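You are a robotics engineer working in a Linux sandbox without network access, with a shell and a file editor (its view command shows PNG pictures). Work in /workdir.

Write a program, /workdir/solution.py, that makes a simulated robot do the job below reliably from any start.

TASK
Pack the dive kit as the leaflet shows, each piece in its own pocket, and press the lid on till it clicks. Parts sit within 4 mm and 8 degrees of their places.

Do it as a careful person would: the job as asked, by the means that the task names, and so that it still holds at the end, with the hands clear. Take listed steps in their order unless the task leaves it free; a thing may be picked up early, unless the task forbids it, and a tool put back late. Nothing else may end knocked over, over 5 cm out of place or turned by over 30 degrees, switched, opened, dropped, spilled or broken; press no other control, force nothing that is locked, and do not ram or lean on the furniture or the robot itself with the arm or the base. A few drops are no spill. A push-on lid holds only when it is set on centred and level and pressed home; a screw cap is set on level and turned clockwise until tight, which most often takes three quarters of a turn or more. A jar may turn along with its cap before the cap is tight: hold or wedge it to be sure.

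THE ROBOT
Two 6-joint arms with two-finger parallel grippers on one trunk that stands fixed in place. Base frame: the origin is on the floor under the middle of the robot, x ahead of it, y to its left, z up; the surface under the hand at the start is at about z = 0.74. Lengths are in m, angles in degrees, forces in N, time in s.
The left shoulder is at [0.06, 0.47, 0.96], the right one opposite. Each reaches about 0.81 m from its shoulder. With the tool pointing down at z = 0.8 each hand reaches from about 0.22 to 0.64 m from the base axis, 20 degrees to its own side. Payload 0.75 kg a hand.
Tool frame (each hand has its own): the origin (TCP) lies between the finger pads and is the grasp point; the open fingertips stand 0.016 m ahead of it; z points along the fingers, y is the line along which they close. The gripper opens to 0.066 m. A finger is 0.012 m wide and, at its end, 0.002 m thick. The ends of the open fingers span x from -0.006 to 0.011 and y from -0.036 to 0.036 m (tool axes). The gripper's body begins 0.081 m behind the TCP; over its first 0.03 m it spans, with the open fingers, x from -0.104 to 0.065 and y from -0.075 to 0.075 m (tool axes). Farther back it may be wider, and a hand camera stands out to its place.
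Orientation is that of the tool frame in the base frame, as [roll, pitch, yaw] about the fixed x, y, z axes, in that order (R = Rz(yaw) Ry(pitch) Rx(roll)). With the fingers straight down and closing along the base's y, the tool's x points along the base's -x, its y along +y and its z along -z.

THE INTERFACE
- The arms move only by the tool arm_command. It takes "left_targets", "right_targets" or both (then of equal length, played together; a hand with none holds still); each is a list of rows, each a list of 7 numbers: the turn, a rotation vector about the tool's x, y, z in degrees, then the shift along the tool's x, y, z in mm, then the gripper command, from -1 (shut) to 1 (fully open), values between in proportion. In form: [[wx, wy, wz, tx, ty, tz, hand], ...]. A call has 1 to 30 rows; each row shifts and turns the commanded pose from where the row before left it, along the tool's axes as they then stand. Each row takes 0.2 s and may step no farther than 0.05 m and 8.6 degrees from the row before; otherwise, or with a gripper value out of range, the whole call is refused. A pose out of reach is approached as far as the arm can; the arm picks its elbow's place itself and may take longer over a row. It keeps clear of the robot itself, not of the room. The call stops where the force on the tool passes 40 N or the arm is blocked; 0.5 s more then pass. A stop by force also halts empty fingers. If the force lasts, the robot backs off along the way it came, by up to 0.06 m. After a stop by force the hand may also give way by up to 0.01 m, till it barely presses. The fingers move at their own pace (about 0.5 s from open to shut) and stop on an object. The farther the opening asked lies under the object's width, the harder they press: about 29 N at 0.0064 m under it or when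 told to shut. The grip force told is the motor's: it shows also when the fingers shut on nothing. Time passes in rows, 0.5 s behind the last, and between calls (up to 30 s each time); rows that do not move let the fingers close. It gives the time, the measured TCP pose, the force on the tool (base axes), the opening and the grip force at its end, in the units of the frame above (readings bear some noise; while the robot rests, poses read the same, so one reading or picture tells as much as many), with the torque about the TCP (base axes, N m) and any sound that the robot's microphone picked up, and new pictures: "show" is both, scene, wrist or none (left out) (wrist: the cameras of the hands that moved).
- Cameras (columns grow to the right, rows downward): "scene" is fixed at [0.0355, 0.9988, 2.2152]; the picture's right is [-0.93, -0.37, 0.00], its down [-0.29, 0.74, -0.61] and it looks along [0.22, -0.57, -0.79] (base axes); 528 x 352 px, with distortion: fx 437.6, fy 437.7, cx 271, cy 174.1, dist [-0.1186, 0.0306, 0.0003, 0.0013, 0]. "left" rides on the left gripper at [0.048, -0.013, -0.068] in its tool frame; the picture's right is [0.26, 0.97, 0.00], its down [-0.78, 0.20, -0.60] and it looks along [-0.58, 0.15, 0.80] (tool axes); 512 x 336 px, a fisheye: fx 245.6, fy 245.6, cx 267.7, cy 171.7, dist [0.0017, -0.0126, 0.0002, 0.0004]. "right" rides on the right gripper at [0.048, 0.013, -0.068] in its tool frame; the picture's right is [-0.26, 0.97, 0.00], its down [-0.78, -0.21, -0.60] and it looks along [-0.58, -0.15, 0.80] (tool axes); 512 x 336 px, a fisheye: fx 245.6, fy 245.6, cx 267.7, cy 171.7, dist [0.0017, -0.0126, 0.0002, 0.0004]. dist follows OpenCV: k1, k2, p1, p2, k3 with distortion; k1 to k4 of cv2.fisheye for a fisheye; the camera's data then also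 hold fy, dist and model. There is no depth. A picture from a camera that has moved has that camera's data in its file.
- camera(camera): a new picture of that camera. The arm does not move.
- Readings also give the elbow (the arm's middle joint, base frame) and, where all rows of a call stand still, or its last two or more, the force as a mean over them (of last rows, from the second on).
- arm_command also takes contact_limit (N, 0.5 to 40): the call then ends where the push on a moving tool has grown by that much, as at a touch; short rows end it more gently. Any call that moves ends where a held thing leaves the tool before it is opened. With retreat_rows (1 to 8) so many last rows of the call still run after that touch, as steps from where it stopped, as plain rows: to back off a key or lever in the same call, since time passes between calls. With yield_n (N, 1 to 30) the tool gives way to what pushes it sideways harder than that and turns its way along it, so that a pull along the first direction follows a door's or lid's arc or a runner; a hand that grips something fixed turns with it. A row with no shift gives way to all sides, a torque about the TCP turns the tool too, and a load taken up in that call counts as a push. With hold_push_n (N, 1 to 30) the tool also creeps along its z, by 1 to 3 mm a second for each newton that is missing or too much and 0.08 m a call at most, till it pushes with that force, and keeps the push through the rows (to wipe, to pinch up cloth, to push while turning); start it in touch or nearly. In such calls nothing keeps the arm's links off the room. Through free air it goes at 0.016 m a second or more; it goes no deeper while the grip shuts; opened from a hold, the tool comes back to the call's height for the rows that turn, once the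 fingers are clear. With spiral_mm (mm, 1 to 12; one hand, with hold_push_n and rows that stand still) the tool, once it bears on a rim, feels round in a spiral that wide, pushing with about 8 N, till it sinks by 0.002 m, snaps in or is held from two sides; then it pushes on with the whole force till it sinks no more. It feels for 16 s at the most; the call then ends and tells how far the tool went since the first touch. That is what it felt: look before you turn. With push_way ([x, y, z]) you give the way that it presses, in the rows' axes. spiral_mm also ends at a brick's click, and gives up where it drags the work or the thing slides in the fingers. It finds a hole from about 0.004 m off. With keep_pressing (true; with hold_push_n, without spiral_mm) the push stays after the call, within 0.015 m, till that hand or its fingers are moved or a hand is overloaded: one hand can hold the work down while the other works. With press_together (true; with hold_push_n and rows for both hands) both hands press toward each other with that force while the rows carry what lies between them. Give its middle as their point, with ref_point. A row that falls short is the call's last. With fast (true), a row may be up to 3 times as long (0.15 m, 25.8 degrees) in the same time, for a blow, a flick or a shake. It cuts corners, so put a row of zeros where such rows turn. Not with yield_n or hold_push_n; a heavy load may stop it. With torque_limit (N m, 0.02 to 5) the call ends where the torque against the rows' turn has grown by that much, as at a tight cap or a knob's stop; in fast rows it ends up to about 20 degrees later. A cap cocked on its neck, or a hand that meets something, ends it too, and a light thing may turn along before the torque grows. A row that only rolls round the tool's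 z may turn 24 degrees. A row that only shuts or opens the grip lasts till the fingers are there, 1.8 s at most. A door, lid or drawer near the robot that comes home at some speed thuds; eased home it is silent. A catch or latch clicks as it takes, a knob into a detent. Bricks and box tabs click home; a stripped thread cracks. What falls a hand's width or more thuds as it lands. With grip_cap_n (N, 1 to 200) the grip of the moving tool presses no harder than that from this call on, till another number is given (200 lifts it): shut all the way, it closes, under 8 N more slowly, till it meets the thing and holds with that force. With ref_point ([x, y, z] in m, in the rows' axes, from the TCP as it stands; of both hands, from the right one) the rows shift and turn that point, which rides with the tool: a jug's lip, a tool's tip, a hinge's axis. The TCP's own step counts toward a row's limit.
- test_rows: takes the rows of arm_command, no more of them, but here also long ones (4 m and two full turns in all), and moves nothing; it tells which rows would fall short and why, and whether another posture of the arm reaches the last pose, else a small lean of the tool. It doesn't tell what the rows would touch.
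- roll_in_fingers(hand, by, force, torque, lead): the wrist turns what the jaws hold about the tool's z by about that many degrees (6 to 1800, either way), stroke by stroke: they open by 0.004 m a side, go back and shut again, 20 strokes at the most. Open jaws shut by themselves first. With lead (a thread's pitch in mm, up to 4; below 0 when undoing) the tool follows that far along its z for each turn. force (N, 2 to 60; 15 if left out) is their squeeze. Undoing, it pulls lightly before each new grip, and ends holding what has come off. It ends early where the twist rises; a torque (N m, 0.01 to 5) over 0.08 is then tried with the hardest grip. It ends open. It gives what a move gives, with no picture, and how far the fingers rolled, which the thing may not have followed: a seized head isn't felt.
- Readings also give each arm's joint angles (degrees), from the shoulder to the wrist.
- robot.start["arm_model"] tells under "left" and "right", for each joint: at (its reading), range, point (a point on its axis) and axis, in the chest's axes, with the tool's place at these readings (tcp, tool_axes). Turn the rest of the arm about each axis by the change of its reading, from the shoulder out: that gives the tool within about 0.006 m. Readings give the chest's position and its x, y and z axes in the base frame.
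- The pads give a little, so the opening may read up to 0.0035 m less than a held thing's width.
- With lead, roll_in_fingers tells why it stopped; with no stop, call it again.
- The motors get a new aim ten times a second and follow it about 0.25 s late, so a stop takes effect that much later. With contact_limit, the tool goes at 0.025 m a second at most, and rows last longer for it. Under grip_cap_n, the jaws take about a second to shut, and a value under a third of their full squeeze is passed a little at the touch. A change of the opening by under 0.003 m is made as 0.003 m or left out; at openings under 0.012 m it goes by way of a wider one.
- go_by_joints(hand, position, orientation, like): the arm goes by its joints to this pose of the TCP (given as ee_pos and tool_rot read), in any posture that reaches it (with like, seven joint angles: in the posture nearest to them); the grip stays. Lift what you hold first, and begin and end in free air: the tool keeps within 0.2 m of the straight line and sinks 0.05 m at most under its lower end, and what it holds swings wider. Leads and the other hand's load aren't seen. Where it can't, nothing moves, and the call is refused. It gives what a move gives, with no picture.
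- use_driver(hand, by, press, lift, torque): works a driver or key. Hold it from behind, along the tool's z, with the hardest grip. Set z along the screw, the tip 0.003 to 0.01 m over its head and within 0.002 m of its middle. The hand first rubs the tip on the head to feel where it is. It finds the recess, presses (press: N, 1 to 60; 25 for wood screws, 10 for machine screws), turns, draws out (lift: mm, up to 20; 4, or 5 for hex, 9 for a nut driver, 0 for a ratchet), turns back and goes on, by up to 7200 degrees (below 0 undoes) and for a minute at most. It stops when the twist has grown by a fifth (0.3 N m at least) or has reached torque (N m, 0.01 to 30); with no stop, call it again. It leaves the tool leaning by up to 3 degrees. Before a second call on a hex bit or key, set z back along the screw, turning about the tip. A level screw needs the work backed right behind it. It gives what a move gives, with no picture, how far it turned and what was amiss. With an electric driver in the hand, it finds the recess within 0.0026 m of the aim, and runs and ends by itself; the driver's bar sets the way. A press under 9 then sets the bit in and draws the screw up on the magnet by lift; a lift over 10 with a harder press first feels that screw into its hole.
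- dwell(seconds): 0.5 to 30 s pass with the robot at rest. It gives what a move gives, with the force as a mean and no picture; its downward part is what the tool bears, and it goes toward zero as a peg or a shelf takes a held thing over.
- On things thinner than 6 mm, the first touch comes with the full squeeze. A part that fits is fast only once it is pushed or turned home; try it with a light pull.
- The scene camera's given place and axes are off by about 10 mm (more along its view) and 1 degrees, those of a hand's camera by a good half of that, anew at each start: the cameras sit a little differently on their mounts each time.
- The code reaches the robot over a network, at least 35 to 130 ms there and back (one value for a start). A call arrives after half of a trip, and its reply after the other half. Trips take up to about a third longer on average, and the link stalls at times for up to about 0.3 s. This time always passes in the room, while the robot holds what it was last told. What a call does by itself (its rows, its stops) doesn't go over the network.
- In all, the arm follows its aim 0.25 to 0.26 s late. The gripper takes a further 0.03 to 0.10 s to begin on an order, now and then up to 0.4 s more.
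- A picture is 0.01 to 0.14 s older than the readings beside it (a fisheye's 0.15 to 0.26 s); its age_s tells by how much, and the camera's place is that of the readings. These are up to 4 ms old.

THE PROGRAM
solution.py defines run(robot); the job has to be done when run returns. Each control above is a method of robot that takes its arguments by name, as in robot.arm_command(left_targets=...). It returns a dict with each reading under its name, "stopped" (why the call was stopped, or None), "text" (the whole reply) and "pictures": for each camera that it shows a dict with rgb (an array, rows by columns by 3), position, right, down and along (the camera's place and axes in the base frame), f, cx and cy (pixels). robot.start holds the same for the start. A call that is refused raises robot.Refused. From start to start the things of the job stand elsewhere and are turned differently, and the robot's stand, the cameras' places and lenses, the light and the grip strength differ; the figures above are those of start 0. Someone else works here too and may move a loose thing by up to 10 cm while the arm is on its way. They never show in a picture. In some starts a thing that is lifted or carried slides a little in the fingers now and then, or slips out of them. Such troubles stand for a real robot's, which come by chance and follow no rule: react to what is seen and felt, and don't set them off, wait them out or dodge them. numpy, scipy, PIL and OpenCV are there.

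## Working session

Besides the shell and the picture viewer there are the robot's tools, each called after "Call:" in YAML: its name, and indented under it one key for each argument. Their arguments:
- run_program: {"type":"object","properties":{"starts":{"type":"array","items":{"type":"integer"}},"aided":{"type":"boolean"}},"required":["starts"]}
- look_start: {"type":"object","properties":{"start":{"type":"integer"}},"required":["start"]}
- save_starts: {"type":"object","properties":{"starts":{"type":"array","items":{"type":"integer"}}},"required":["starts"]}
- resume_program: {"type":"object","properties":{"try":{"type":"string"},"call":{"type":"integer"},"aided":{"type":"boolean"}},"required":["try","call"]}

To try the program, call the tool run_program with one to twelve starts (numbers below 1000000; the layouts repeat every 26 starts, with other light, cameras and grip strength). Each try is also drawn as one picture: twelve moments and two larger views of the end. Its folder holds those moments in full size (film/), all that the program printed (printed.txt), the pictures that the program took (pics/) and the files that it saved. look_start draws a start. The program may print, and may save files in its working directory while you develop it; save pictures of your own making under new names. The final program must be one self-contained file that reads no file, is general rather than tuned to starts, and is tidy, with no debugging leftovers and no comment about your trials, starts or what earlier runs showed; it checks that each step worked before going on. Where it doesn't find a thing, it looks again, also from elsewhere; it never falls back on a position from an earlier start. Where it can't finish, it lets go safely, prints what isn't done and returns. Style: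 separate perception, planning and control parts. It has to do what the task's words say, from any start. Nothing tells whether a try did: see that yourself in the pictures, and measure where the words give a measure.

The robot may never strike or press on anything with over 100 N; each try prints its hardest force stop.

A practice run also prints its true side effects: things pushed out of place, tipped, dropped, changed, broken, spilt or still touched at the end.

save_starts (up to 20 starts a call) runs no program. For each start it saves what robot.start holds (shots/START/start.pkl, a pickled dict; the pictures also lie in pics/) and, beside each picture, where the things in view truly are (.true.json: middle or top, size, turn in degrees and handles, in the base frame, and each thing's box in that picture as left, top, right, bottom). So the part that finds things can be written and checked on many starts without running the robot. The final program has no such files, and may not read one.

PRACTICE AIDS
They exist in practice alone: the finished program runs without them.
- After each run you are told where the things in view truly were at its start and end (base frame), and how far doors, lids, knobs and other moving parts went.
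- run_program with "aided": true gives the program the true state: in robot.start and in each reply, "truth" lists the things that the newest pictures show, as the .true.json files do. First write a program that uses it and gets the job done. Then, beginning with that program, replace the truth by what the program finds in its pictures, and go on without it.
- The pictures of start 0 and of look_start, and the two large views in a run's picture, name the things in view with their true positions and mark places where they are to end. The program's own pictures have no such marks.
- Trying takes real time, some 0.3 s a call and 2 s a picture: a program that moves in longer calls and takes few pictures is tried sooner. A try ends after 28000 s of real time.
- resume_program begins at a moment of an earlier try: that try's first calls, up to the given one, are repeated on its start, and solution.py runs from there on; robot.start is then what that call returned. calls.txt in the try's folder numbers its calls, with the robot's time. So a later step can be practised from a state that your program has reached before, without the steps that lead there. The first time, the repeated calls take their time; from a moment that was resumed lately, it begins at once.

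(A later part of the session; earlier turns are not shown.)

```bash
cd /workdir; cat src/36_parts.py src/40_motion.py
```

```text
# ======================================================================
# Perception: the parts on the table
# ======================================================================

SURE, FOUND, GONE = 0.76, 0.58, 0.3     # fit qualities at which a part is there, likely there, or not
LEVEL = spread(8, 8, 0.5, 0.3, 0.3, 10)
RESTING = spread(6, 6, 3, 6, 6, 10)
ANY_WAY_UP = pose(turn=Rotation.random(500, random_state=0).as_rotvec(degrees=True))


def needed(kind):
    return 1 if kind is LID else len(POCKETS[kind.name])


def telltale(view, pixels, tone, levels):
    """How much the pixels look like a part of a tone, and unlike the tops at these levels.

    Pale parts have dark patches too. The foam is dark; the rack and the screw block are white.
    """
    colour = view.sample(pixels)
    if tone in HUES:
        return tone_match(colour, tone)
    dark = tone_match(colour, DARK) * (levels <= BOARD_TOP if tone != DARK else levels < FOAM_TOP)
    if tone == DARK:
        return dark
    brighter = colour.min(-1) - view.sample(pixels, view.background)[..., 0]
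    pale = tone_match(colour, WHITE) * ((levels <= BOARD_TOP) | (levels >= FOAM_TOP))
    return np.maximum(ramp(brighter, 0.1, 0.25) * pale, dark)


class Bench:
    """What is known about the things on the table."""

    def __init__(self, case):
        self.frame = self.case = case       # the case has a little play in its fixture
        self.leaflet = (LEAFLET_ROOM, case)
        self.parts = []
        self.lost = []                      # where parts were before they went missing

    def screens(self, but=None):
        """All that stands on the table, as pairs of a body and its pose."""
        return ([(body, self.frame) for body in (CRADLE, RACK, SCREW_BLOCK)]
                + [(CASE, self.case), self.leaflet]
                + [(part.kind.shape, part.pose) for part in self.parts if part is not but])

    def obstacles(self, but=None):
        return ([(body, self.frame) for body in (TABLE, BOARD, SIDE_WALL)] + [(TRUNK, np.eye(4))]
                + self.screens(but))

    def level(self, points):
        """Height of the top, or the floor of the pocket or slot, that lies under each point."""
        local = carry(inverse(self.frame), points)[..., :2]
        height = np.zeros(local.shape[:-1])
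        pockets = itertools.chain(*POCKETS.values())
        for body, hollows in ((TABLE, ()), (BOARD, ()), (SCREW_BLOCK, ()), (RACK, SLOTS), (CASE, pockets)):
            over = ((local > body.low[:2]) & (local < body.high[:2])).all(-1)
            height[over] = body.high[2]
            for hollow in hollows if over.any() else ():
                height[hollow.holds(local)] -= hollow.depth
        return FOAM_TOP + height

    def hover(self, shape, placed):
        """How far a shape is above the tops under it, at a pose or a stack of poses."""
        centres, radii = shape.balls
        points = carry(placed, centres)
        return (points[..., 2] - radii - self.level(points)).min(-1)

    def of_kind(self, kind):
        return [part for part in self.parts if part.kind is kind]

    def missing(self):
        """The kinds that are not all accounted for, those that are easiest to tell first."""
        kinds = [kind for kind in (LID, *KIT) if len(self.of_kind(kind)) < needed(kind)]
        return sorted(kinds, key=lambda kind: (kind.tone not in HUES, -kind.shape.size.prod()))

    def best_views(self, views, point, but=None, count=3):
        """The nearest of the views that show a place."""
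        around = point + level_shifts(15, 15)
        screens = self.screens(but)
        worth = [(view.usable(view.pixels(around)) & ~hidden(view, around, screens)).mean() ** 2
                 / norm(view.camera[:3, 3] - point) for view in views]
        return [views[index] for index in np.argsort(worth)[::-1][:count] if worth[index] > 0.2 * max(worth)]

    def find_leaflet(self, views):
        candidates = self.frame @ pose((50, 210, TABLE_TOP - FOAM_TOP)) @ about(Z_AXIS, np.arange(-24, 25, 4))
        others = [(CASE, self.case)]
        fit = max((fit_shape(LEAFLET, guess, views, (12, 8, 5, 3, 2), LEVEL, others)
                   for _, guess in best_guesses(LEAFLET, candidates, level_shifts(110, 7), views[::2], 7, 2, others)),
                  key=lambda fit: fit.quality)
        if fit.quality > FOUND:
            self.leaflet = (LEAFLET, fit.pose)
        return fit.quality > FOUND

    def ground(self, cell, height):
        """A grid of points at a height over the tops, and which of them are clear of all known things."""
        xs, ys = (np.arange(low, high, cell) for low, high in TABLE_SPAN.T)
        points = carry(self.frame, at_height(np.dstack(np.meshgrid(xs, ys)).reshape(-1, 2), -1.0))
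        over_case = CASE.distance(carry(inverse(self.case), points)) < 0
        points[:, 2] = np.where(over_case, FOAM_TOP, self.level(points)) + height
        free = np.all([body.distance(carry(inverse(placed), points)) > 3 for body, placed in self.screens()], 0)
        return points, free, (len(ys), len(xs))

    def open_ground(self, cell, height):
        points, free, _ = self.ground(cell, height)
        return points[free & (points[:, 2] <= BOARD_TOP + height)]

    def likely_spots(self, kind, views, height, count=8, cell=4.0):
        """Places at a height where the views agree on something of the kind's tone that is not yet known."""
        points, free, size = self.ground(cell, height)
        screens = self.screens()
        votes, voters = np.zeros((2, len(points)))
        for view in views:
            eye = view.camera[:3, 3]
            near = np.flatnonzero(free & (norm(points - eye) < 550))
            if not len(near):
                continue
            pixels = view.pixels(points[near])
            weight = view.usable(pixels) * ramp(norm(points[near] - eye), 550, 200)
            vote = weight * telltale(view, pixels, kind.tone, points[near, 2] - height)
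            sights = points[near[vote > 0]] - eye
            behind = eye + sights * (1 - (height - 2) / sights[:, 2:])
            weight[vote > 0] *= ~hidden(view, behind, screens, 2.0)
            votes[near] += vote * (weight > 0)
            voters[near] += weight
        share = cv2.GaussianBlur((votes / (voters + 0.2)).reshape(size), (0, 0), (3 + 0.15 * kind.grips[0].width) / cell)
        peaks = np.flatnonzero((share == cv2.dilate(share, np.ones((9, 9)))) & (share > 0.15))
        return list(points[peaks[np.argsort(-share.flat[peaks])[:count]]])

    def slot_spots(self):
        """Places over the rack's slots in which nothing is known to stand."""
        spots = carry(self.frame, [(slot.x, slot.y, RACK.high[2] + 8) for slot in SLOTS])
        return [spot for spot in spots if all(norm(part.pose[:3, 3] - spot) > 15 for part in self.parts)]

    def resting_poses(self, kind, spot, rests):
        """The rests, turned every way, on each top about a spot."""
        levels = self.level(spot + level_shifts(12, 6))
        low = levels <= BOARD_TOP
        levels[low] = levels[low].sum() / max(low.sum(), 1)
        poses = []
        for level, rest in itertools.product(np.unique(levels), rests):
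            period = 360 / kind.folds if abs(rest[2, 2]) > 0.9 else 360
            turns = about(Z_AXIS, np.arange(0, period, 7.5 if kind.shape.extent > 50 else 15))
            poses += list(pose((*spot[:2], level - kind.shape.bottom(rest))) @ turns @ rest)
        return np.array(poses)

    def tipped_poses(self, shape, placed):
        """A pose tipped every way, as over an edge, and let down till it touches."""
        tips = [(0, 0, 0, *(tilt * np.array(way)), turn) for tilt in (12, 25)
                for way in circle(2, sides=8) for turn in (-8, 8)]
        poses = nudge(placed, tips)
        poses[:, 2, 3] -= self.hover(shape, poses)
        return poses

    def levelled(self, kind, placed):
        """The nearest pose in which the part lies flat on a top, if there is one."""
        up = kind.nearest_up(placed)
        flat = nudge(placed, (0, 0, 0, *unit(np.cross(up, Z_AXIS)) * angle_between(up, Z_AXIS)))
        drop = self.hover(kind.shape, flat)
        return raised(flat, -drop) if angle_between(up, Z_AXIS) < 14 and abs(drop) < 6 else None

    def fit_resting(self, kind, guess, views, but=None, reaches=(8, 5, 3, 2, 2)):
        """Fit a part freely, then flat on its top, which stands unless it suits the views worse."""
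        others = self.screens(but)
        fit = fit_shape(kind.shape, guess, views, reaches, RESTING, others)
        flat = self.levelled(kind, fit.pose)
        if flat is not None:
            level = fit_shape(kind.shape, flat, views, (3, 2, 2), LEVEL, others)
            if level.quality > fit.quality - 0.06:
                return level
        return fit

    def judged(self, kind, fit, but=None):
        """A fit with less quality if the part would float, topple, stick in something or lie oddly."""
        placed, balls = fit.pose, kind.shape.balls
        others = [(part.kind.shape, part.pose) for part in self.parts if part is not but]
        room = min(clearance(placed[None], balls, others, 5.0)[0], self.hover(kind.shape, placed))
        propped = (np.ptp(self.level(carry(placed, balls[0]))) > 0
                   or clearance(placed[None], balls, self.screens(but), 5.0)[0] < 3)
        askew = 0.0 if propped else ramp(angle_between(kind.nearest_up(placed), Z_AXIS), 5, 10)
        perched = kind.shape.bottom(placed) > BOARD_TOP + 11 and any(
            body.distance(carry(inverse(self.frame), placed[:3, 3] - 25 * Z_AXIS)) < 0
            for body in (RACK, SCREW_BLOCK))
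        slotted = (any(slot.holds(carry(inverse(self.frame), placed[:3, 3])) for slot in SLOTS)
                   and abs(placed[2, 1]) < 0.2)
        odd = kind.nearest_up(placed, usual=True)[2] < 0.8
        pocketed = CASE.distance(carry(inverse(self.case), placed[:3, 3])) < 10
        faults = ramp(room, 2, 10) + ramp(room, -2, -8) + askew + ramp(fit.shown, 0.5, 0.2) * (not pocketed)
        return replace(fit, quality=fit.quality - 0.3 * faults - 0.15 * (perched and not slotted) - 0.08 * odd)

    def best_fit(self, kind, guesses, views, but=None):
        """Of the fits from some guesses, the one that explains most of the views."""
        return strongest(self.judged(kind, self.fit_resting(kind, guess, views, but), but) for guess in guesses)

    def identify(self, kind, spot, views, but=None, thorough=False):
        """The best fit of a kind about a spot; thorough also tries odd ways to lie."""
        views = self.best_views(views, spot, but)
        others, shape = self.screens(but), kind.shape

        def best_of(candidates, reach, count):
            shifts = level_shifts(reach, 3)
            heights = shape.bottom(candidates)[:, None] - self.level(candidates[:, None, :3, 3] + shifts)
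            guesses = best_guesses(shape, candidates, shifts, views, 3, count, others, np.abs(heights - 2) < 11)
            return self.best_fit(kind, [guess for score, guess in guesses if score > 0.1], views, but)

        rests = kind.rests if thorough else kind.rests[:kind.usual_rests]
        reach = 45 if shape.extent > 50 else 12 + 0.4 * shape.extent
        best = best_of(self.resting_poses(kind, spot, rests), reach, 2 + 2 * len(rests))
        if 0.25 < best.quality < 0.8 and kind is not LID:
            best = strongest([best, best_of(self.tipped_poses(shape, best.pose), 9, 4)])
        if thorough and views and best.quality < 0.65 and kind is not LID:
            poses = pose(spot) @ ANY_WAY_UP
            poses[:, 2, 3] -= self.hover(shape, poses)
            best = strongest([best, best_of(poses, 15, 8)])
        return best

    def search(self, views, extra_spots=(), thorough=False):
        """Look for all that is missing."""
        for kind in self.missing() if views else ():
            ranked = itertools.zip_longest(*(self.likely_spots(kind, views, height) for height in kind.probes))
            spots = [spot for spot in itertools.chain(*ranked) if spot is not None][:5 if thorough else 12]
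            slots = self.slot_spots() if kind.shape.size[1] < 12 and not thorough else []
            wanted, fits = needed(kind) - len(self.of_kind(kind)), []
            for spot in [*extra_spots, *slots, *spots]:
                if not any(kind.shape.distance(carry(inverse(fit.pose), spot)) < 4 for fit in fits):
                    fits = self.distinct([*fits, self.identify(kind, spot, views, thorough=thorough)])
                if sum(fit.quality > SURE for fit in fits) >= wanted:
                    break
            self.parts += [Part(kind, fit.pose, quality=fit.quality) for fit in fits[:wanted]]

    def distinct(self, fits):
        """The good fits, best first, without those at the place of a better one or of a known part."""
        places, kept = [part.pose[:3, 3] for part in self.parts], []
        for fit in sorted(fits, key=lambda fit: -fit.quality):
            if fit.quality > FOUND and all(norm(place - fit.pose[:3, 3]) > 10 for place in places):
                places.append(fit.pose[:3, 3])
                kept.append(fit)
        return kept

    def forget(self, part):
        self.parts.remove(part)
        self.lost.append(part.pose[:3, 3])

    def review(self, views, centre, but=None, radius=170.0):
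        """Refit the loose parts about a place, and forget those that the views show to be gone."""
        for part in list(self.parts):
            place = part.pose[:3, 3]
            if part.packed or part is but or norm(place - centre) > radius + part.kind.shape.extent:
                continue
            near = [view for view in views if norm(view.camera[:3, 3] - place) < 400]
            near = self.best_views(near, place, part)
            if near:
                fit = self.fit_resting(part.kind, part.pose, near, part, (5, 3, 2, 2))
                if fit.quality < GONE and fit.shown > 0.5:
                    self.forget(part)
                elif len(near) > 1 and self.judged(part.kind, fit, part).quality > max(FOUND, part.quality - 0.1):
                    part.pose = fit.pose

    def remeasure(self, part, views):
        """Fit a part afresh to near views; tells whether it is there."""
        kind, views = part.kind, self.best_views(views, part.pose[:3, 3], part)
        if not views:
            return False
        fit = self.best_fit(kind, [part.pose], views, part)
        if fit.quality < 0.85:
            other = self.identify(kind, part.pose[:3, 3], views, part, thorough=fit.quality < FOUND)
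            fit = other if other.evidence > 1.05 * fit.evidence else fit
        fit = strongest([fit, self.best_fit(kind, [fit.pose @ flip for flip in kind.flips], views, part)])
        if fit.quality > FOUND - 0.05:
            part.pose, part.quality = fit.pose, fit.quality
        return fit.quality > FOUND - 0.05

    def confirm(self, part, view):
        """Correct a part's pose a little by one view; tells whether it is still there."""
        fit = fit_shape(part.kind.shape, part.pose, [view], (6, 4, 3, 2, 2),
                        spread(1.5, 1.5, 0.6, 1, 1, 2), self.screens(part))
        there = fit.quality > 0.4 and gap(part.pose, fit.pose)[0] < 5
        if there:
            part.pose = fit.pose
        return there

    def refit_case(self, views):
        others = [(part.kind.shape, part.pose) for part in self.parts]
        fit = fit_shape(CASE, self.case, views, (4, 3, 2, 2), spread(1, 1, 0.7, 0.2, 0.2, 0.3), others)
        return fit.pose if fit.quality > 0.45 else self.case

    def mouth(self, seat):
        """A point just over the pocket of a seat."""
        return carry(self.case, (*seat[:2, 3], 6.0))

    def fit_at_seat(self, part, seat, views):
        """Fit a part that ought to be at a seat, a pose in the case's frame."""
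        case = self.refit_case(views)
        seats = case @ seat @ part.kind.twins
        others = [(body, case if body is CASE else placed) for body, placed in self.screens(part)]
        fit = fit_shape(part.kind.shape, seats[gap(seats, part.pose)[1].argmin()], views, (6, 4, 3, 2, 2),
                        spread(1, 1, 1.5, 2, 2, 2), others)
        return replace(fit, pose=self.case @ inverse(case) @ fit.pose)

    def is_at_seat(self, kind, placed, seat):
        seats = self.case @ seat @ kind.twins
        offset = (placed - seats[0])[:3, 3]
        return (norm(offset[:2]) < 3.2 and offset[2] < 3.0 and gap(seats, placed)[1].min() < 11
                and angle_between(placed[:3, 2], Z_AXIS) < 6.5)

    def is_plainly_seated(self, part, seat, views):
        fit = self.fit_at_seat(part, seat, views)
        return fit.quality > 0.72 and fit.shown > 0.15 and self.is_at_seat(part.kind, fit.pose, seat)

    def settle_doubt(self, part, seat, views):
        """Weigh a part's seat against other ways to lie there, and note whether it is packed."""
        fit = self.fit_at_seat(part, seat, views)
        other = self.identify(part.kind, fit.pose[:3, 3], views, part, thorough=fit.quality < 0.45)
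        if other.quality > max(FOUND, fit.quality + 0.05) and other.evidence > 1.2 * fit.evidence:
            fit = other
        part.packed = fit.quality > GONE and self.is_at_seat(part.kind, fit.pose, seat)
        if not part.packed:
            part.pose = fit.pose


def edges_have_left(shape, old, new, before, after):
    """Whether the edges that a move from an old to a new pose would shift are gone from their pixels.

    The poses are in the camera's frame; before and after are views of that camera.
    """
    contour, lens = shape.contour(inverse(old)[:3, 3]), after.lens
    start, end = (lens.pixels(carry(placed, contour.point)) for placed in (old, new))
    across = unit(lens.pixels(carry(old, contour.point + 0.3 * contour.outward)) - start)
    line = start[:, None] + across[:, None] * np.arange(-4, 4.1, 0.5)[:, None]
    then, now = (norm(colour[:, 2:] - colour[:, :-2]) for colour in (before.sample(line), after.sample(line)))
    peak = 3 + then[:, 3:-3].argmax(1)
    then, now = (np.take_along_axis(values, peak[:, None] + np.arange(-3, 4), 1) for values in (then, now))
    telling = ((np.abs(dot(end - start, across)) > 1.5) & after.usable(line).all(1)
               & (then[:, 3] > np.maximum(0.08, then.max(1) - 1e-6)))
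    stayed = now[:, 2:5].max(1) > np.maximum(0.03, now.max(1) - 1e-6)
    return (telling & ~stayed).sum() > 2 + 1.2 * (telling & stayed).sum()


def fit_in_hand(shape, view, tool, grasp, earlier):
    """The fit of a held part, and whether it has slid since an earlier view.

    The grasp is the tool's pose in the part's frame at that time.
    """
    believed = tool @ inverse(grasp)
    steady = fit_shape(shape, believed, [view], (5, 4, 3, 2, 2), spread(0.8, 0.5, 0.6, 1, 1.2, 1, axes=tool))
    if steady.quality > 0.85:
        return steady, False
    swings = tool @ pose(TIP, np.outer(np.arange(-48, 49, 6), Y_AXIS)) @ pose(-TIP) @ inverse(grasp)
    slides = level_shifts(16, 2)[:, (0, 2, 1)] @ tool[:3, :3].T
    guesses = [believed] + [guess for _, guess in best_guesses(shape, swings, slides, [view], 2, 3)]
    prior = spread(5, 0.6, 5, 1.5, 8, 1.5, axes=tool)
    slid = max((fit_shape(shape, guess, [view], prior=prior) for guess in guesses), key=lambda fit: fit.quality)
    old, new = inverse(view.camera) @ np.array([believed, slid.pose])
    if slid.quality > max(steady.quality + 0.1, 0.45) and edges_have_left(shape, old, new, earlier, view):
        return slid, True
    return steady, False


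# ======================================================================
# Planning: clearance, routes and viewpoints
# ======================================================================

POINTING_DOWN = frame(-X_AXIS, Y_AXIS)


def clearance(tools, balls, obstacles, enough=60.0):
    """For each tool pose, the least distance between the balls and the obstacles."""
    centres, radii = balls
    points = carry(tools, centres)
    low, high = points.min((0, 1)), points.max((0, 1))
    result = np.full(len(tools), enough)
    for body, placed in obstacles:
        origin = placed[:3, 3]
        if norm(origin - np.clip(origin, low, high)) < body.extent + radii.max() + enough:
            distance = body.distance((points - origin) @ placed[:3, :3]) - radii
            result = np.minimum(result, distance.min(1))
    return result


def tool_line(kinematics, start, end, step=8.0):
    """Joint values that take the tool along a straight line from start (left out) to end."""
    twist = twist_between(start, end)
    count = int(max(norm(twist[:3]) / step, norm(twist[3:]) / 4)) + 1
    return kinematics.joints(nudge(start, np.outer(np.arange(1, count + 1) / count, twist)))


DETOURS = sorted((np.array([waist, -lift, fold, 0, 0, 0]) for waist in (0, -6, 6, -12, 12)
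                  for lift, fold in ((0, 0), (3, 0), (6, 0), (10, 0), (15, 0), (16, 14), (26, 22))),
                 key=lambda detour: np.abs(detour).sum())


def climb(kinematics, joints, balls, obstacles, wanted):
    """Joint values from a pose straight up until there is room, as far as the arm reaches."""
    tools = raised(kinematics.tool(joints), np.arange(0, 85, 14))
    path = np.vstack([joints, kinematics.joints(tools[1:])])
    reached = 1 + np.cumprod(kinematics.margin(path[1:]) > 0).sum()
    room = clearance(tools[:reached], balls, obstacles, wanted)
    return path[:np.argmax(room > room.max() - 2) + 1]


def crossing(kinematics, start, end, balls, obstacles, wanted):
    """A path in joint space, start left out, that bends up and aside enough to keep its distance."""
    ends = kinematics.tool(np.array([start, end]))
    distance, angle = gap(*ends)
    rows = int(max(distance / 30, angle / 6, np.abs(end - start).max() / 7)) + 1
    share = np.linspace(0, 1, 3 * rows + 1)[1:]
    line = start + np.outer(share, end - start)
    bulge = ramp(np.minimum(share, 1 - share), 0, max(0.25, 1.5 / rows))
    needed = np.minimum(wanted, np.interp(share, (0, 1), clearance(ends, balls, obstacles)) - 3 + 10 * bulge)
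    best, best_spare = line, -np.inf
    for detour in DETOURS:
        path = line + np.outer(bulge, detour)
        if kinematics.margin(path).min() < min(0, kinematics.margin(line).min()):
            continue
        spare = (clearance(kinematics.tool(path), balls, obstacles) - needed).min()
        if spare > best_spare + 0.5:
            best, best_spare = path, spare
        if spare >= 0:
            break
    return best[2::3]


def plan_route(kinematics, start, end, balls, obstacles, wanted=25.0):
    """Joint values, a row apart, that lead up, across and down."""
    up, down = (climb(kinematics, joints, balls, obstacles, wanted) for joints in (start, end))
    return np.vstack([up[1:], crossing(kinematics, up[-1], down[-1], balls, obstacles, wanted), down[-2::-1]])


def tool_orientations(tilts=(15, 30, 45)):
    leans = [np.eye(4)] + [about(Z_AXIS, way) @ about(Y_AXIS, -tilt) @ about(Z_AXIS, -way)
                           for tilt in tilts for way in range(0, 360, 45)]
    return np.array([lean @ about(Z_AXIS, yaw) @ POINTING_DOWN
                     for lean in leans for yaw in range(0, 360, 20)])


ORIENTATIONS = tool_orientations()


def viewpoints(arm, target, distance, obstacles, room, angle=20.0):
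    """Joint values from which the camera has the target at a distance, just ahead of the fingertips.

    The angle is measured from the tool's axis towards the fingers.
    """
    sight = about(Y_AXIS, -angle)[:3, 2]
    tools = ORIENTATIONS.copy()
    tools[:, :3, 3] = target - tools[:, :3, :3] @ (arm.mount[:3, 3] + distance * sight)
    joints = arm.kinematics.joints(tools)
    good = ((arm.kinematics.margin(joints) > 6) & (np.abs(joints[:, 3]) < 80) & (np.abs(joints[:, 5]) < 135)
            & (tools[:, 2, :3] @ sight < -0.5))
    if good.any():
        good[good] = clearance(tools[good], gripper_balls(FULL_OPENING), obstacles, room + 1) > room
    return joints[good]


def most_varied(features, count, first=0):
    """Indices of rows that lie as far from each other as may be."""
    chosen = [first]
    while len(chosen) < min(count, len(features)):
        chosen.append(np.min([norm(features - features[index]) for index in chosen], 0).argmax())
    return chosen


def covering_views(arm, points, targets, distance, obstacles, count, eyes=()):
    """Joint values for views of some targets that show all the points, from other places than eyes."""
    joints = np.vstack([viewpoints(arm, target, farther * distance, obstacles, 33.0)
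                        for target in targets for farther in ((1,) if len(targets) > 3 else (1, 1.25, 1.6))])
    cameras = arm.kinematics.tool(joints) @ arm.mount
    seen = carry(inverse(cameras), points)
    shown = (arm.lens.within(arm.lens.pixels(seen), arm.clear_pixels(FULL_OPENING))
             * ramp(norm(seen), 2 * distance, 0.8 * distance))
    handy = 1 - 0.002 * np.abs(joints - arm.joints).max(1)
    unseen, eyes, chosen = np.ones(len(points)), list(eyes), []
    while len(chosen) < min(count, len(joints)):
        fresh = np.prod([ramp(norm(cameras[:, :3, 3] - eye), -10, 0.8 * distance) for eye in eyes], 0)
        chosen.append((shown @ unseen * handy * fresh).argmax())
        eyes.append(cameras[chosen[-1], :3, 3])
        unseen *= 1 - 0.6 * shown[chosen[-1]]
    return joints[chosen]
```

```bash
cd /workdir; cat src/44_grasping.py src/60_arm.py
```

```text
# ======================================================================
# Planning: grasps, and regrasps by way of the work board
# ======================================================================

LIFT = 35.0             # a hand comes and goes straight from this far above its grasp
FINGER_ROOM = 8.0       # the fingers open by this much more than the part's width


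@dataclass
class Grasps:
    """Poses of the tool in a part's frame, with the widths held and how poor the holds are."""
    tool: np.ndarray
    width: np.ndarray
    cost: np.ndarray

    def __getitem__(self, chosen):
        return Grasps(*(values[chosen] for values in vars(self).values()))

    def __len__(self):
        return len(self.cost)


def opening_for(width):
    return min(width + FINGER_ROOM, FULL_OPENING)


def hand_clearance(tools, widths, obstacles, enough=12.0):
    """clearance for hands that are open for grasps of various widths."""
    result = np.empty(len(tools))
    for width in np.unique(widths):
        chosen = np.flatnonzero(widths == width)
        for some in np.array_split(chosen, len(chosen) // 500 + 1):
            result[some] = clearance(tools[some], gripper_balls(opening_for(width)), obstacles, enough)
    return result


def tip_places(low, high):
    """Where along one side of a grip the fingertips may go."""
    middle, half = (low + high) / 2, (high - low) / 2
    places = [half - inset for inset in (4.5, 7, 10, 14) if inset < half - 1 and half < 25]
    places = places or [offset for offset in (10, 20) if offset < half - 7]
    return middle + np.array([0.0, *places, *np.negative(places)])


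def grasps_at(grip):
    low, high = np.array(grip.low, float), np.array(grip.high, float)
    across = np.eye(3)[grip.axis]
    tips = np.array(list(itertools.product(*(
        [(low[axis] + high[axis]) / 2] if axis == grip.axis else tip_places(low[axis], high[axis])
        for axis in range(3)))))
    flat = across == 0
    inset = np.minimum(tips - low, high - tips)[:, flat].min(1)
    lever = norm((tips * flat)[:, :2])
    tools, costs = [], []
    for angle in range(0, 360, 5):
        facing = about(across, angle) @ frame(np.roll(across, 1), across)
        way = facing[:3, 2][flat]
        depth = np.abs((np.where(way > 0, low[flat], high[flat]) - tips[:, flat]) / (way + 1e-9)).min(1)
        chosen = depth < 20
        for roll in (0, 180):
            tools.append(pose(tips[chosen]) @ facing @ about(Z_AXIS, roll) @ pose(-TIP))
            costs.append((2 * ramp(depth, 14, 3) ** 2 + ramp(inset, 8, 3) + 0.06 * lever)[chosen])
    costs = np.concatenate(costs) + grip.cost
    return Grasps(np.concatenate(tools), np.full(len(costs), float(grip.width)), costs)


def grasps_of(kind):
    """All grasps in which nothing of the hand but the fingers' ends meets the part."""
    grasps = Grasps(*map(np.concatenate, zip(*(vars(grasps_at(grip)).values() for grip in kind.grips))))
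    return grasps[hand_clearance(grasps.tool, grasps.width, [(kind.shape, np.eye(4))]) > 1.5]


def posture_cost(kinematics, tools):
    """How awkward it is for an arm to work at the tool poses; infinite where it cannot."""
    joints = kinematics.joints(tools)
    margin = kinematics.margin(joints)
    good = (margin > 1.0) & (np.abs(joints[:, 3]) < 110) & (tools[:, 2, 2] < -0.4)
    good[good] = kinematics.margin(kinematics.joints(raised(tools[good], LIFT))) > 0
    cost = (2 * ramp(margin, 10, 0) ** 2 + ramp(joints[:, 2], 50, 20) + ramp(joints[:, 4], 30, 10)
            + ramp(np.abs(joints[:, 3]), 50, 110) + (1 + tools[:, 2, 2]))
    return np.where(good, cost, np.inf)


def crowding_cost(room):
    return np.where(room > 1.0, 2.5 * ramp(room, 5, 1) ** 2 + 0.5 * ramp(room, 12, 4), np.inf)


@dataclass
class Pickup:
    arm: object
    tool: np.ndarray        # where the tool goes, in the part's frame
    grasp: np.ndarray       # and where it is there once the fingers have squared the part up
    width: float


class Transfer:
    """Plans how a part gets to its goal: directly, or by being put down and taken anew.

    The goal is a stack of acceptable poses of the part, each with a cost.
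    """

    REGRASP = 7.0
    LEANS = np.array([0, 6, -6, 12, -12, 20, -20])
    SPOTS = [(x, -146) for x in (-70, -30, 0, 30, 60, 90, 130, 180, 250)] + [(200, -100), (310, -100)]
    LID_SPOTS = [(x, y) for x in (-270, -330) for y in (-90, -30)]

    def __init__(self, kind, goals, goal_costs, arms, case, obstacles):
        self.kind, self.arms, self.obstacles = kind, arms, obstacles
        self.goals, self.goal_costs = goals, goal_costs
        self.grasps = grasps_of(kind)
        self.finish = [self.at_poses(arm, goals, goal_costs, self.grasps)[0] for arm in arms]
        self.sites, self.site_rests = self.free_sites(case)
        self.site_costs = np.where(self.site_rests < kind.usual_rests, 0.0, 3.0) + self.REGRASP
        self.to_go = self.onward(self.finish)
        self.widenings = 0

    def free_sites(self, case):
        """Poses in which the part can lie on the board clear of everything, and their rests."""
        sites, rests = [], []
        others = [(body, placed) for body, placed in self.obstacles if body not in (TABLE, BOARD)]
        for index, rest in enumerate(self.kind.rests):
            period = 360 / self.kind.folds if abs(rest[2, 2]) > 0.9 else 360
            turned = about(Z_AXIS, np.arange(0, period, 15)) @ rest
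            height = BOARD_TOP - FOAM_TOP - self.kind.shape.bottom(rest)
            spots = self.LID_SPOTS if self.kind is LID else self.SPOTS
            poses = np.concatenate([case @ pose((x, y, height)) @ turned for x, y in spots])
            free = poses[clearance(poses, self.kind.shape.balls, others, 12.0) > 8.0]
            sites.append(free)
            rests.append(np.full(len(free), index))
        return np.concatenate(sites), np.concatenate(rests)

    def at_poses(self, arm, poses, costs, grasps):
        """For each grasp, the least cost of having the part at one of the poses, and which one."""
        tools = (poses[:, None] @ grasps.tool).reshape(-1, 4, 4)
        total = np.full(len(tools), np.inf)
        downward = tools[:, 2, 2] < -0.4
        total[downward] = posture_cost(arm.kinematics, tools[downward])
        total = total.reshape(len(poses), -1) + costs[:, None]
        tools = tools.reshape(len(poses), -1, 4, 4)
        return self.least_clear(total, lambda rows, columns: (tools[rows, columns], grasps.width[columns]))

    def least_clear(self, costs, hands, rounds=5):
        """Least cost and its row for each column, checking only the likely rows for collisions."""
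        best, best_rows = np.full(costs.shape[1], np.inf), np.zeros(costs.shape[1], int)
        for _ in range(rounds if costs.size else 0):
            columns = np.flatnonzero(costs.min(0) < best)
            rows = costs[:, columns].argmin(0)
            total = costs[rows, columns] + crowding_cost(hand_clearance(*hands(rows, columns), self.obstacles))
            costs[rows, columns] = np.inf
            better = total < best[columns]
            best[columns[better]], best_rows[columns[better]] = total[better], rows[better]
        return best, best_rows

    def at_sites(self, arm, grasps):
        """Posture costs and twins for all sites (rows) and grasps (columns)."""
        costs = np.full((len(self.sites), len(grasps)), np.inf, np.float32)
        twins = np.zeros(costs.shape, np.int8)
        for rest in np.unique(self.site_rests):
            rows = np.flatnonzero(self.site_rests == rest)
            for index, twin in enumerate(self.kind.twins):
                tools = self.sites[rows[0]] @ twin @ grasps.tool
                columns = np.flatnonzero((tools[:, 2, 2] < -0.4) & (np.abs(tools[:, 2, 1]) < 0.25))
                room = hand_clearance(tools[columns], grasps.width[columns],
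                                      [(TABLE, pose((0, 0, FOAM_TOP + BOARD_TOP - TABLE_TOP)))])
                columns = columns[room > 1.0]
                tools = (self.sites[rows, None] @ (twin @ grasps.tool[columns])).reshape(-1, 4, 4)
                cost = posture_cost(arm.kinematics, tools) + 8 * np.abs(tools[:, 2, 1])
                block = np.ix_(rows, columns)
                cost = cost.reshape(len(rows), len(columns))
                twins[block] = np.where(cost < costs[block], index, twins[block])
                costs[block] = np.minimum(cost, costs[block])
        return costs, twins

    def site_hands(self, grasps, twins, sites, chosen):
        poses = self.sites[sites] @ self.kind.twins[twins[sites, chosen]]
        return poses @ grasps.tool[chosen], grasps.width[chosen]

    def onward(self, holding):
        """Cost to go from lying at each site, given that from each arm's each grasp."""
        result = np.full(len(self.sites), np.inf)
        for arm, onward in zip(self.arms, holding):
            useful = np.isfinite(onward)
            grasps = self.grasps[useful]
            costs, twins = self.at_sites(arm, grasps)
            result = np.minimum(result, self.least_clear(
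                (costs + grasps.cost + onward[useful]).T,
                lambda chosen, sites: self.site_hands(grasps, twins, sites, chosen))[0])
        return result + self.site_costs

    def by_sites(self, arm, grasps):
        """For each grasp, the cost to go by way of its best site, and the part's pose there."""
        costs, twins = self.at_sites(arm, grasps)
        best, sites = self.least_clear(costs + self.to_go[:, None],
                                       lambda sites, chosen: self.site_hands(grasps, twins, sites, chosen))
        return best, self.sites[sites] @ self.kind.twins[twins[sites, np.arange(len(grasps))]]

    def widen(self):
        """Allow for one more regrasp; False once that has been done often enough."""
        self.widenings += 1
        if self.widenings > 3 or not np.isfinite(self.to_go).any():
            return False
        some = np.arange(len(self.grasps))[self.grasps.cost < np.quantile(self.grasps.cost, 0.6)]
        holding = [np.full(len(self.grasps), np.inf) for _ in self.arms]
        for arm, costs in zip(self.arms, holding):
            costs[some] = self.by_sites(arm, self.grasps[some])[0]
        self.to_go = np.minimum(self.to_go, self.onward(holding))
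        return True

    def first_grasp(self, placed, shunned=()):
        """The best way to take the part where it lies, if any; shunned tool poses cost more."""
        best, least = None, np.inf
        for lean in self.LEANS:
            penalty = 0.4 * abs(lean)
            if least < penalty + self.REGRASP:
                break
            leaned = Grasps(self.grasps.tool @ pose(TIP) @ about(X_AXIS, lean) @ pose(-TIP),
                            self.grasps.width, self.grasps.cost + penalty)
            poses = placed @ self.kind.twins
            for arm, finish in zip(self.arms, self.finish):
                costs, twins = self.at_poses(arm, poses, np.zeros(len(poses)), leaned)
                tools = poses[twins] @ leaned.tool
                costs += leaned.cost + 3 * np.abs(tools[:, 2, 1])
                for tool in shunned:
                    costs += 3 * ramp(gap(tool, tools)[1], 25, 5)
                chosen = np.flatnonzero(np.isfinite(costs))
                if not len(chosen):
                    continue
                costs = costs[chosen] + np.minimum(finish[chosen], self.by_sites(arm, self.grasps[chosen])[0])
                if costs.min() < least:
                    least, index = costs.min(), chosen[costs.argmin()]
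                    twin = self.kind.twins[twins[index]]
                    best = Pickup(arm, twin @ leaned.tool[index], twin @ self.grasps.tool[index],
                                  leaned.width[index])
        return self.first_grasp(placed, shunned) if best is None and self.widen() else best

    def next_place(self, arm, grasp, width, to_goal=True):
        """The pose to bring the part to from a grasp, if any, and whether that is a goal."""
        held = Grasps(grasp[None], np.array([width]), np.zeros(1))
        (direct,), (goal,) = self.at_poses(arm, self.goals, self.goal_costs, held)
        (indirect,), (site,) = self.by_sites(arm, held)
        if to_goal and direct < indirect:
            return self.goals[goal], True
        if np.isfinite(indirect):
            return site, False
        return self.next_place(arm, grasp, width, to_goal) if self.widen() else (None, False)


def release_poses(kind, seat):
    """Poses from which a part that is let go slides into its seat, and their costs."""
    depth = FOAM_TOP - kind.shape.bottom(seat)
    drops = [0] if kind.lead or kind is LID else [drop for drop in (0, 3, 6, 9) if drop < depth - 5]
    tilts = (0, -4, 4, -7, 7, -10, 10) if 42 < kind.shape.size[1] < 100 else (0,)
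    foot = pose((0, 0, kind.shape.low[2]))
    poses, costs = [], []
    for drop, tilt in itertools.product(drops, tilts):
        tilted = seat @ foot @ about(X_AXIS, tilt) @ inverse(foot)
        poses.append(raised(tilted, kind.shape.bottom(seat) + drop - kind.shape.bottom(tilted)) @ kind.twins)
        costs += [0.15 * drop + 0.3 * abs(tilt)] * kind.folds
    return np.concatenate(poses), np.array(costs)


def squared_up(grasp, planned):
    """A grasp as reached, after the shutting fingers have centred the part and turned it square."""
    x, _, z, lean, swing, _ = twist_between(np.eye(4), inverse(planned @ pose(TIP)) @ grasp @ pose(TIP))
    return planned @ pose(TIP) @ pose((x, 0, z), (np.clip(lean, -3, 3), swing, 0)) @ pose(-TIP)


# ======================================================================
# Control: one arm
# ======================================================================

class Setback(Exception):
    """A step did not work out, and has to be tried anew."""


class Arm:
    """Drives one arm in joint space, making up for the friction of its soft joints."""

    MOST_ROWS = 30
    FRICTION = np.array([0.15, 1.1, 0.35, 0.08, 0.15, 0.12])
    SAG = np.array([0.0, 0.0, 0.25, 0.0, 0.15, 0.0])
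    SAG_BY_REACH = np.array([0.0, 0.0028, 0.0, 0.0, 0.0, 0.0])
    COMPLIANCE = np.array([0.24, 0.17, 0.12, 0.4, 0.3, 0.4])      # degrees for each N m
    STICKS_WITHIN = np.array([0.15, 0.12, 0.3, 0.0, 0.0, 0.0])

    def __init__(self, robot, side):
        self.robot, self.side = robot, side
        self.kinematics = Kinematics(side)
        self.grip = FULL_OPENING
        self.clicks = 0
        self.read(robot.start)
        self.command = self.joints.copy()
        self.trim = np.zeros(6)
        self.load = 0.0     # N that pull the fingertips down; negative for a push against them
        picture = robot.start['pictures'][side]
        self.lens = Lens(picture)
        camera = frame(picture['right'], picture['down'], 1000 * np.array(picture['position']))
        camera[:3, :3] = Rotation.from_matrix(camera[:3, :3]).as_matrix()
        self.mount = inverse(self.reading) @ camera
        self.home = self.kinematics.ideal_joints(
            pose((360, -380 * self.kinematics.sign, 980), (0, -15, 0)) @ POINTING_DOWN)
        self.finger_masks = {}
        self.sightings = []

    def read(self, reply):
        self.reading = pose(1000 * np.array(reply[self.side + '_ee_pos']))
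        self.reading[:3, :3] = Rotation.from_euler(
            'xyz', reply[self.side + '_tool_rot'], degrees=True).as_matrix()
        self.joints = self.kinematics.ideal_joints(self.reading)
        if np.isnan(self.joints).any():
            self.joints = np.delete(reply[self.side + '_joint angles'], 2)
        self.opening = 1000 * reply[self.side + '_gripper_width']
        self.clicks += any(sound in line for line in reply['text'].splitlines() if line.startswith('heard')
                           for sound in ('snap', 'click'))
        self.reply = reply

    @property
    def tool(self):
        return self.kinematics.tool(self.joints)

    def rows(self, commands):
        """Rows for arm_command that lead through the joint commands, split where too long."""
        rows, last = [], self.command
        grip = float(np.clip(2 * self.grip / FULL_OPENING - 1, -1, 1))
        for command in commands:
            for count in itertools.count(1):
                tools = self.kinematics.ideal_tool(np.linspace(last, command, count + 1))
                steps = twist_between(np.eye(4), inverse(tools[:-1]) @ tools[1:])
                if norm(steps[:, :3]).max() < 45 and norm(steps[:, 3:]).max() < 8:
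                    break
            rows += [[*step[3:].tolist(), *step[:3].tolist(), grip] for step in steps]
            last = command
        return rows

    def send(self, commands, show=False, **options):
        rows = self.rows(commands)
        self.command = np.array(commands[-1])
        for first in range(0, len(rows), self.MOST_ROWS):
            if show and first + self.MOST_ROWS >= len(rows):
                options['show'] = 'wrist'
            targets = {self.side + '_targets': rows[first:first + self.MOST_ROWS]}
            self.read(self.robot.arm_command(**targets, **options))
            if self.reply['stopped'] or 'out of reach' in self.reply['text']:
                self.command = self.joints.copy()
                raise Setback(self.reply['stopped'] or 'a pose was out of reach')
        if np.abs(self.joints - self.command).max() > 8:
            raise Setback('the arm did not follow')

    def go_by_joints(self, joints):
        """An absolute move, after which the commanded pose is known exactly."""
        tool = self.kinematics.ideal_tool(joints)
        try:
            self.read(self.robot.go_by_joints(
                hand=self.side, position=(tool[:3, 3] / 1000).tolist(),
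                orientation=Rotation.from_matrix(tool[:3, :3]).as_euler('xyz', degrees=True).tolist(),
                like=np.insert(joints, 2, 0.0).tolist()))
        except self.robot.Refused:
            return
        self.command = np.array(joints)

    def relax(self):
        """Command the arm to stay where it is, without pressing on anything."""
        self.go_by_joints(self.joints - self.slack(self.joints, 0))

    def slack(self, joints, direction):
        """How far the joints stay from their command when they last moved in these directions."""
        frames = np.stack(self.kinematics.chain(joints), -3)
        places = frames[..., :3, 3]
        reach = norm((places[..., 4, :] - self.kinematics.shoulder)[..., :2])[..., None]
        axes = np.einsum('...jab,jb->...ja', frames[..., :6, :3, :3], self.kinematics.axes)
        torques = -self.load * np.cross(axes, places[..., 6:, :] - places[..., :6, :])[..., 2] / 1000
        return (self.SAG + self.SAG_BY_REACH * reach + self.COMPLIANCE * torques + self.trim
                - self.FRICTION * direction)

    def follow(self, path, rest=0, show=False, **options):
        """Lead the joints themselves, not just their commands, along a path."""
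        path = np.array(path)
        direction = np.tanh(np.diff(path, axis=0, prepend=[self.joints]) / 0.03)
        commands = list(path - self.slack(path, direction))
        self.send(commands + commands[-1:] * rest, show, **options)

    def step_to(self, target, focus, learning=0.4):
        """One short move towards a tool pose, leaving small errors to the wrist's finer joints.

        The focus is the point of the tool's frame whose place counts most.
        """
        change = self.kinematics.joints(target) - self.joints
        if np.isnan(change).any():
            raise Setback('out of reach')
        free = np.abs(change) >= self.STICKS_WITHIN
        free[1] &= not -0.6 < change[1] < 0
        if not free.all():
            slopes = self.kinematics.jacobian(self.joints)
            slopes[:3] += np.radians(np.cross(slopes[3:].T, self.tool[:3, :3] @ focus)).T
            weights = np.array([1.0, 1.0, 0.3, 0.5, 0.5, 0.8])
            slopes *= weights[:, None]
            damped = np.vstack([slopes[:, free], 0.1 * np.eye(free.sum())])
            wanted = np.append(weights * self.error(target, focus), np.zeros(free.sum()))
            change = np.zeros(6)
            change[free] = np.linalg.lstsq(damped, wanted, rcond=None)[0]
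        goal = self.joints + change
        count = int(np.abs(change).max() / 2.5) + 1
        self.follow(np.linspace(self.joints, goal, count + 1)[1:], rest=1)
        self.trim = np.clip(self.trim + learning * free * np.clip(self.joints - goal, -0.5, 0.5), -1, 1)

    def error(self, target, focus):
        """The twist about the focus that would bring the tool to the target."""
        return twist_between(self.tool @ pose(focus), target @ pose(focus))

    def settle(self, target, focus, sideways, upright, tries):
        """Step until the focus is within tolerances of its target, which widen from try to try."""
        for attempt in range(tries):
            error, leeway = self.error(target, focus), 1 + 0.15 * attempt
            if norm(error[:2]) < leeway * sideways and abs(error[2]) < leeway * upright and norm(error[3:]) < 1.2:
                break
            self.step_to(target, focus)

    def lower(self, target, focus, step, beyond, learning):
        """Step down to a tool pose, aiming up to beyond below it; the height left if something stops it."""
        aim = height = -self.error(target, focus)[2]
        while height > 1.0 and aim > -beyond:
            aim = max(min(aim, height) - step, -beyond if aim < 1.0 else 0.0)
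            self.step_to(raised(target, aim), focus, learning)
            before, height = height, -self.error(target, focus)[2]
            if height - aim > 5.5 and before - height < 1.2:
                break
        return height

    def feel_for_opening(self):
        """Let a held thing that bears on a rim search its way in."""
        self.read(self.robot.arm_command(
            **{self.side + '_targets': self.rows([self.command] * 2)},
            hold_push_n=4, spiral_mm=4, push_way=(-self.tool[2, :3]).tolist()))
        self.relax()

    def rise(self, height, show=False):
        """Go straight up, as far as the arm reaches."""
        path = tool_line(self.kinematics, self.tool, raised(self.tool, height))
        path = path[np.cumprod(self.kinematics.margin(path) > -1) > 0]
        self.follow(path if len(path) else [self.joints], rest=2, show=show)

    def set_grip(self, opening, show=False):
        self.grip = opening
        self.send([self.command] * 4, show)

    def clear_pixels(self, opening):
        """The part of the picture that the fingers leave free."""
        opening = round(opening)
        if opening not in self.finger_masks:
            self.finger_masks[opening] = self.lens.cover(whole_fingers(opening), inverse(self.mount), 3)
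        return self.lens.field & ~self.finger_masks[opening]

    def view(self):
        """The picture that came with the last reply."""
        return View(self.reply['pictures'][self.side]['rgb'], self.lens, self.tool @ self.mount,
                    self.clear_pixels(self.opening), self.joints)
```

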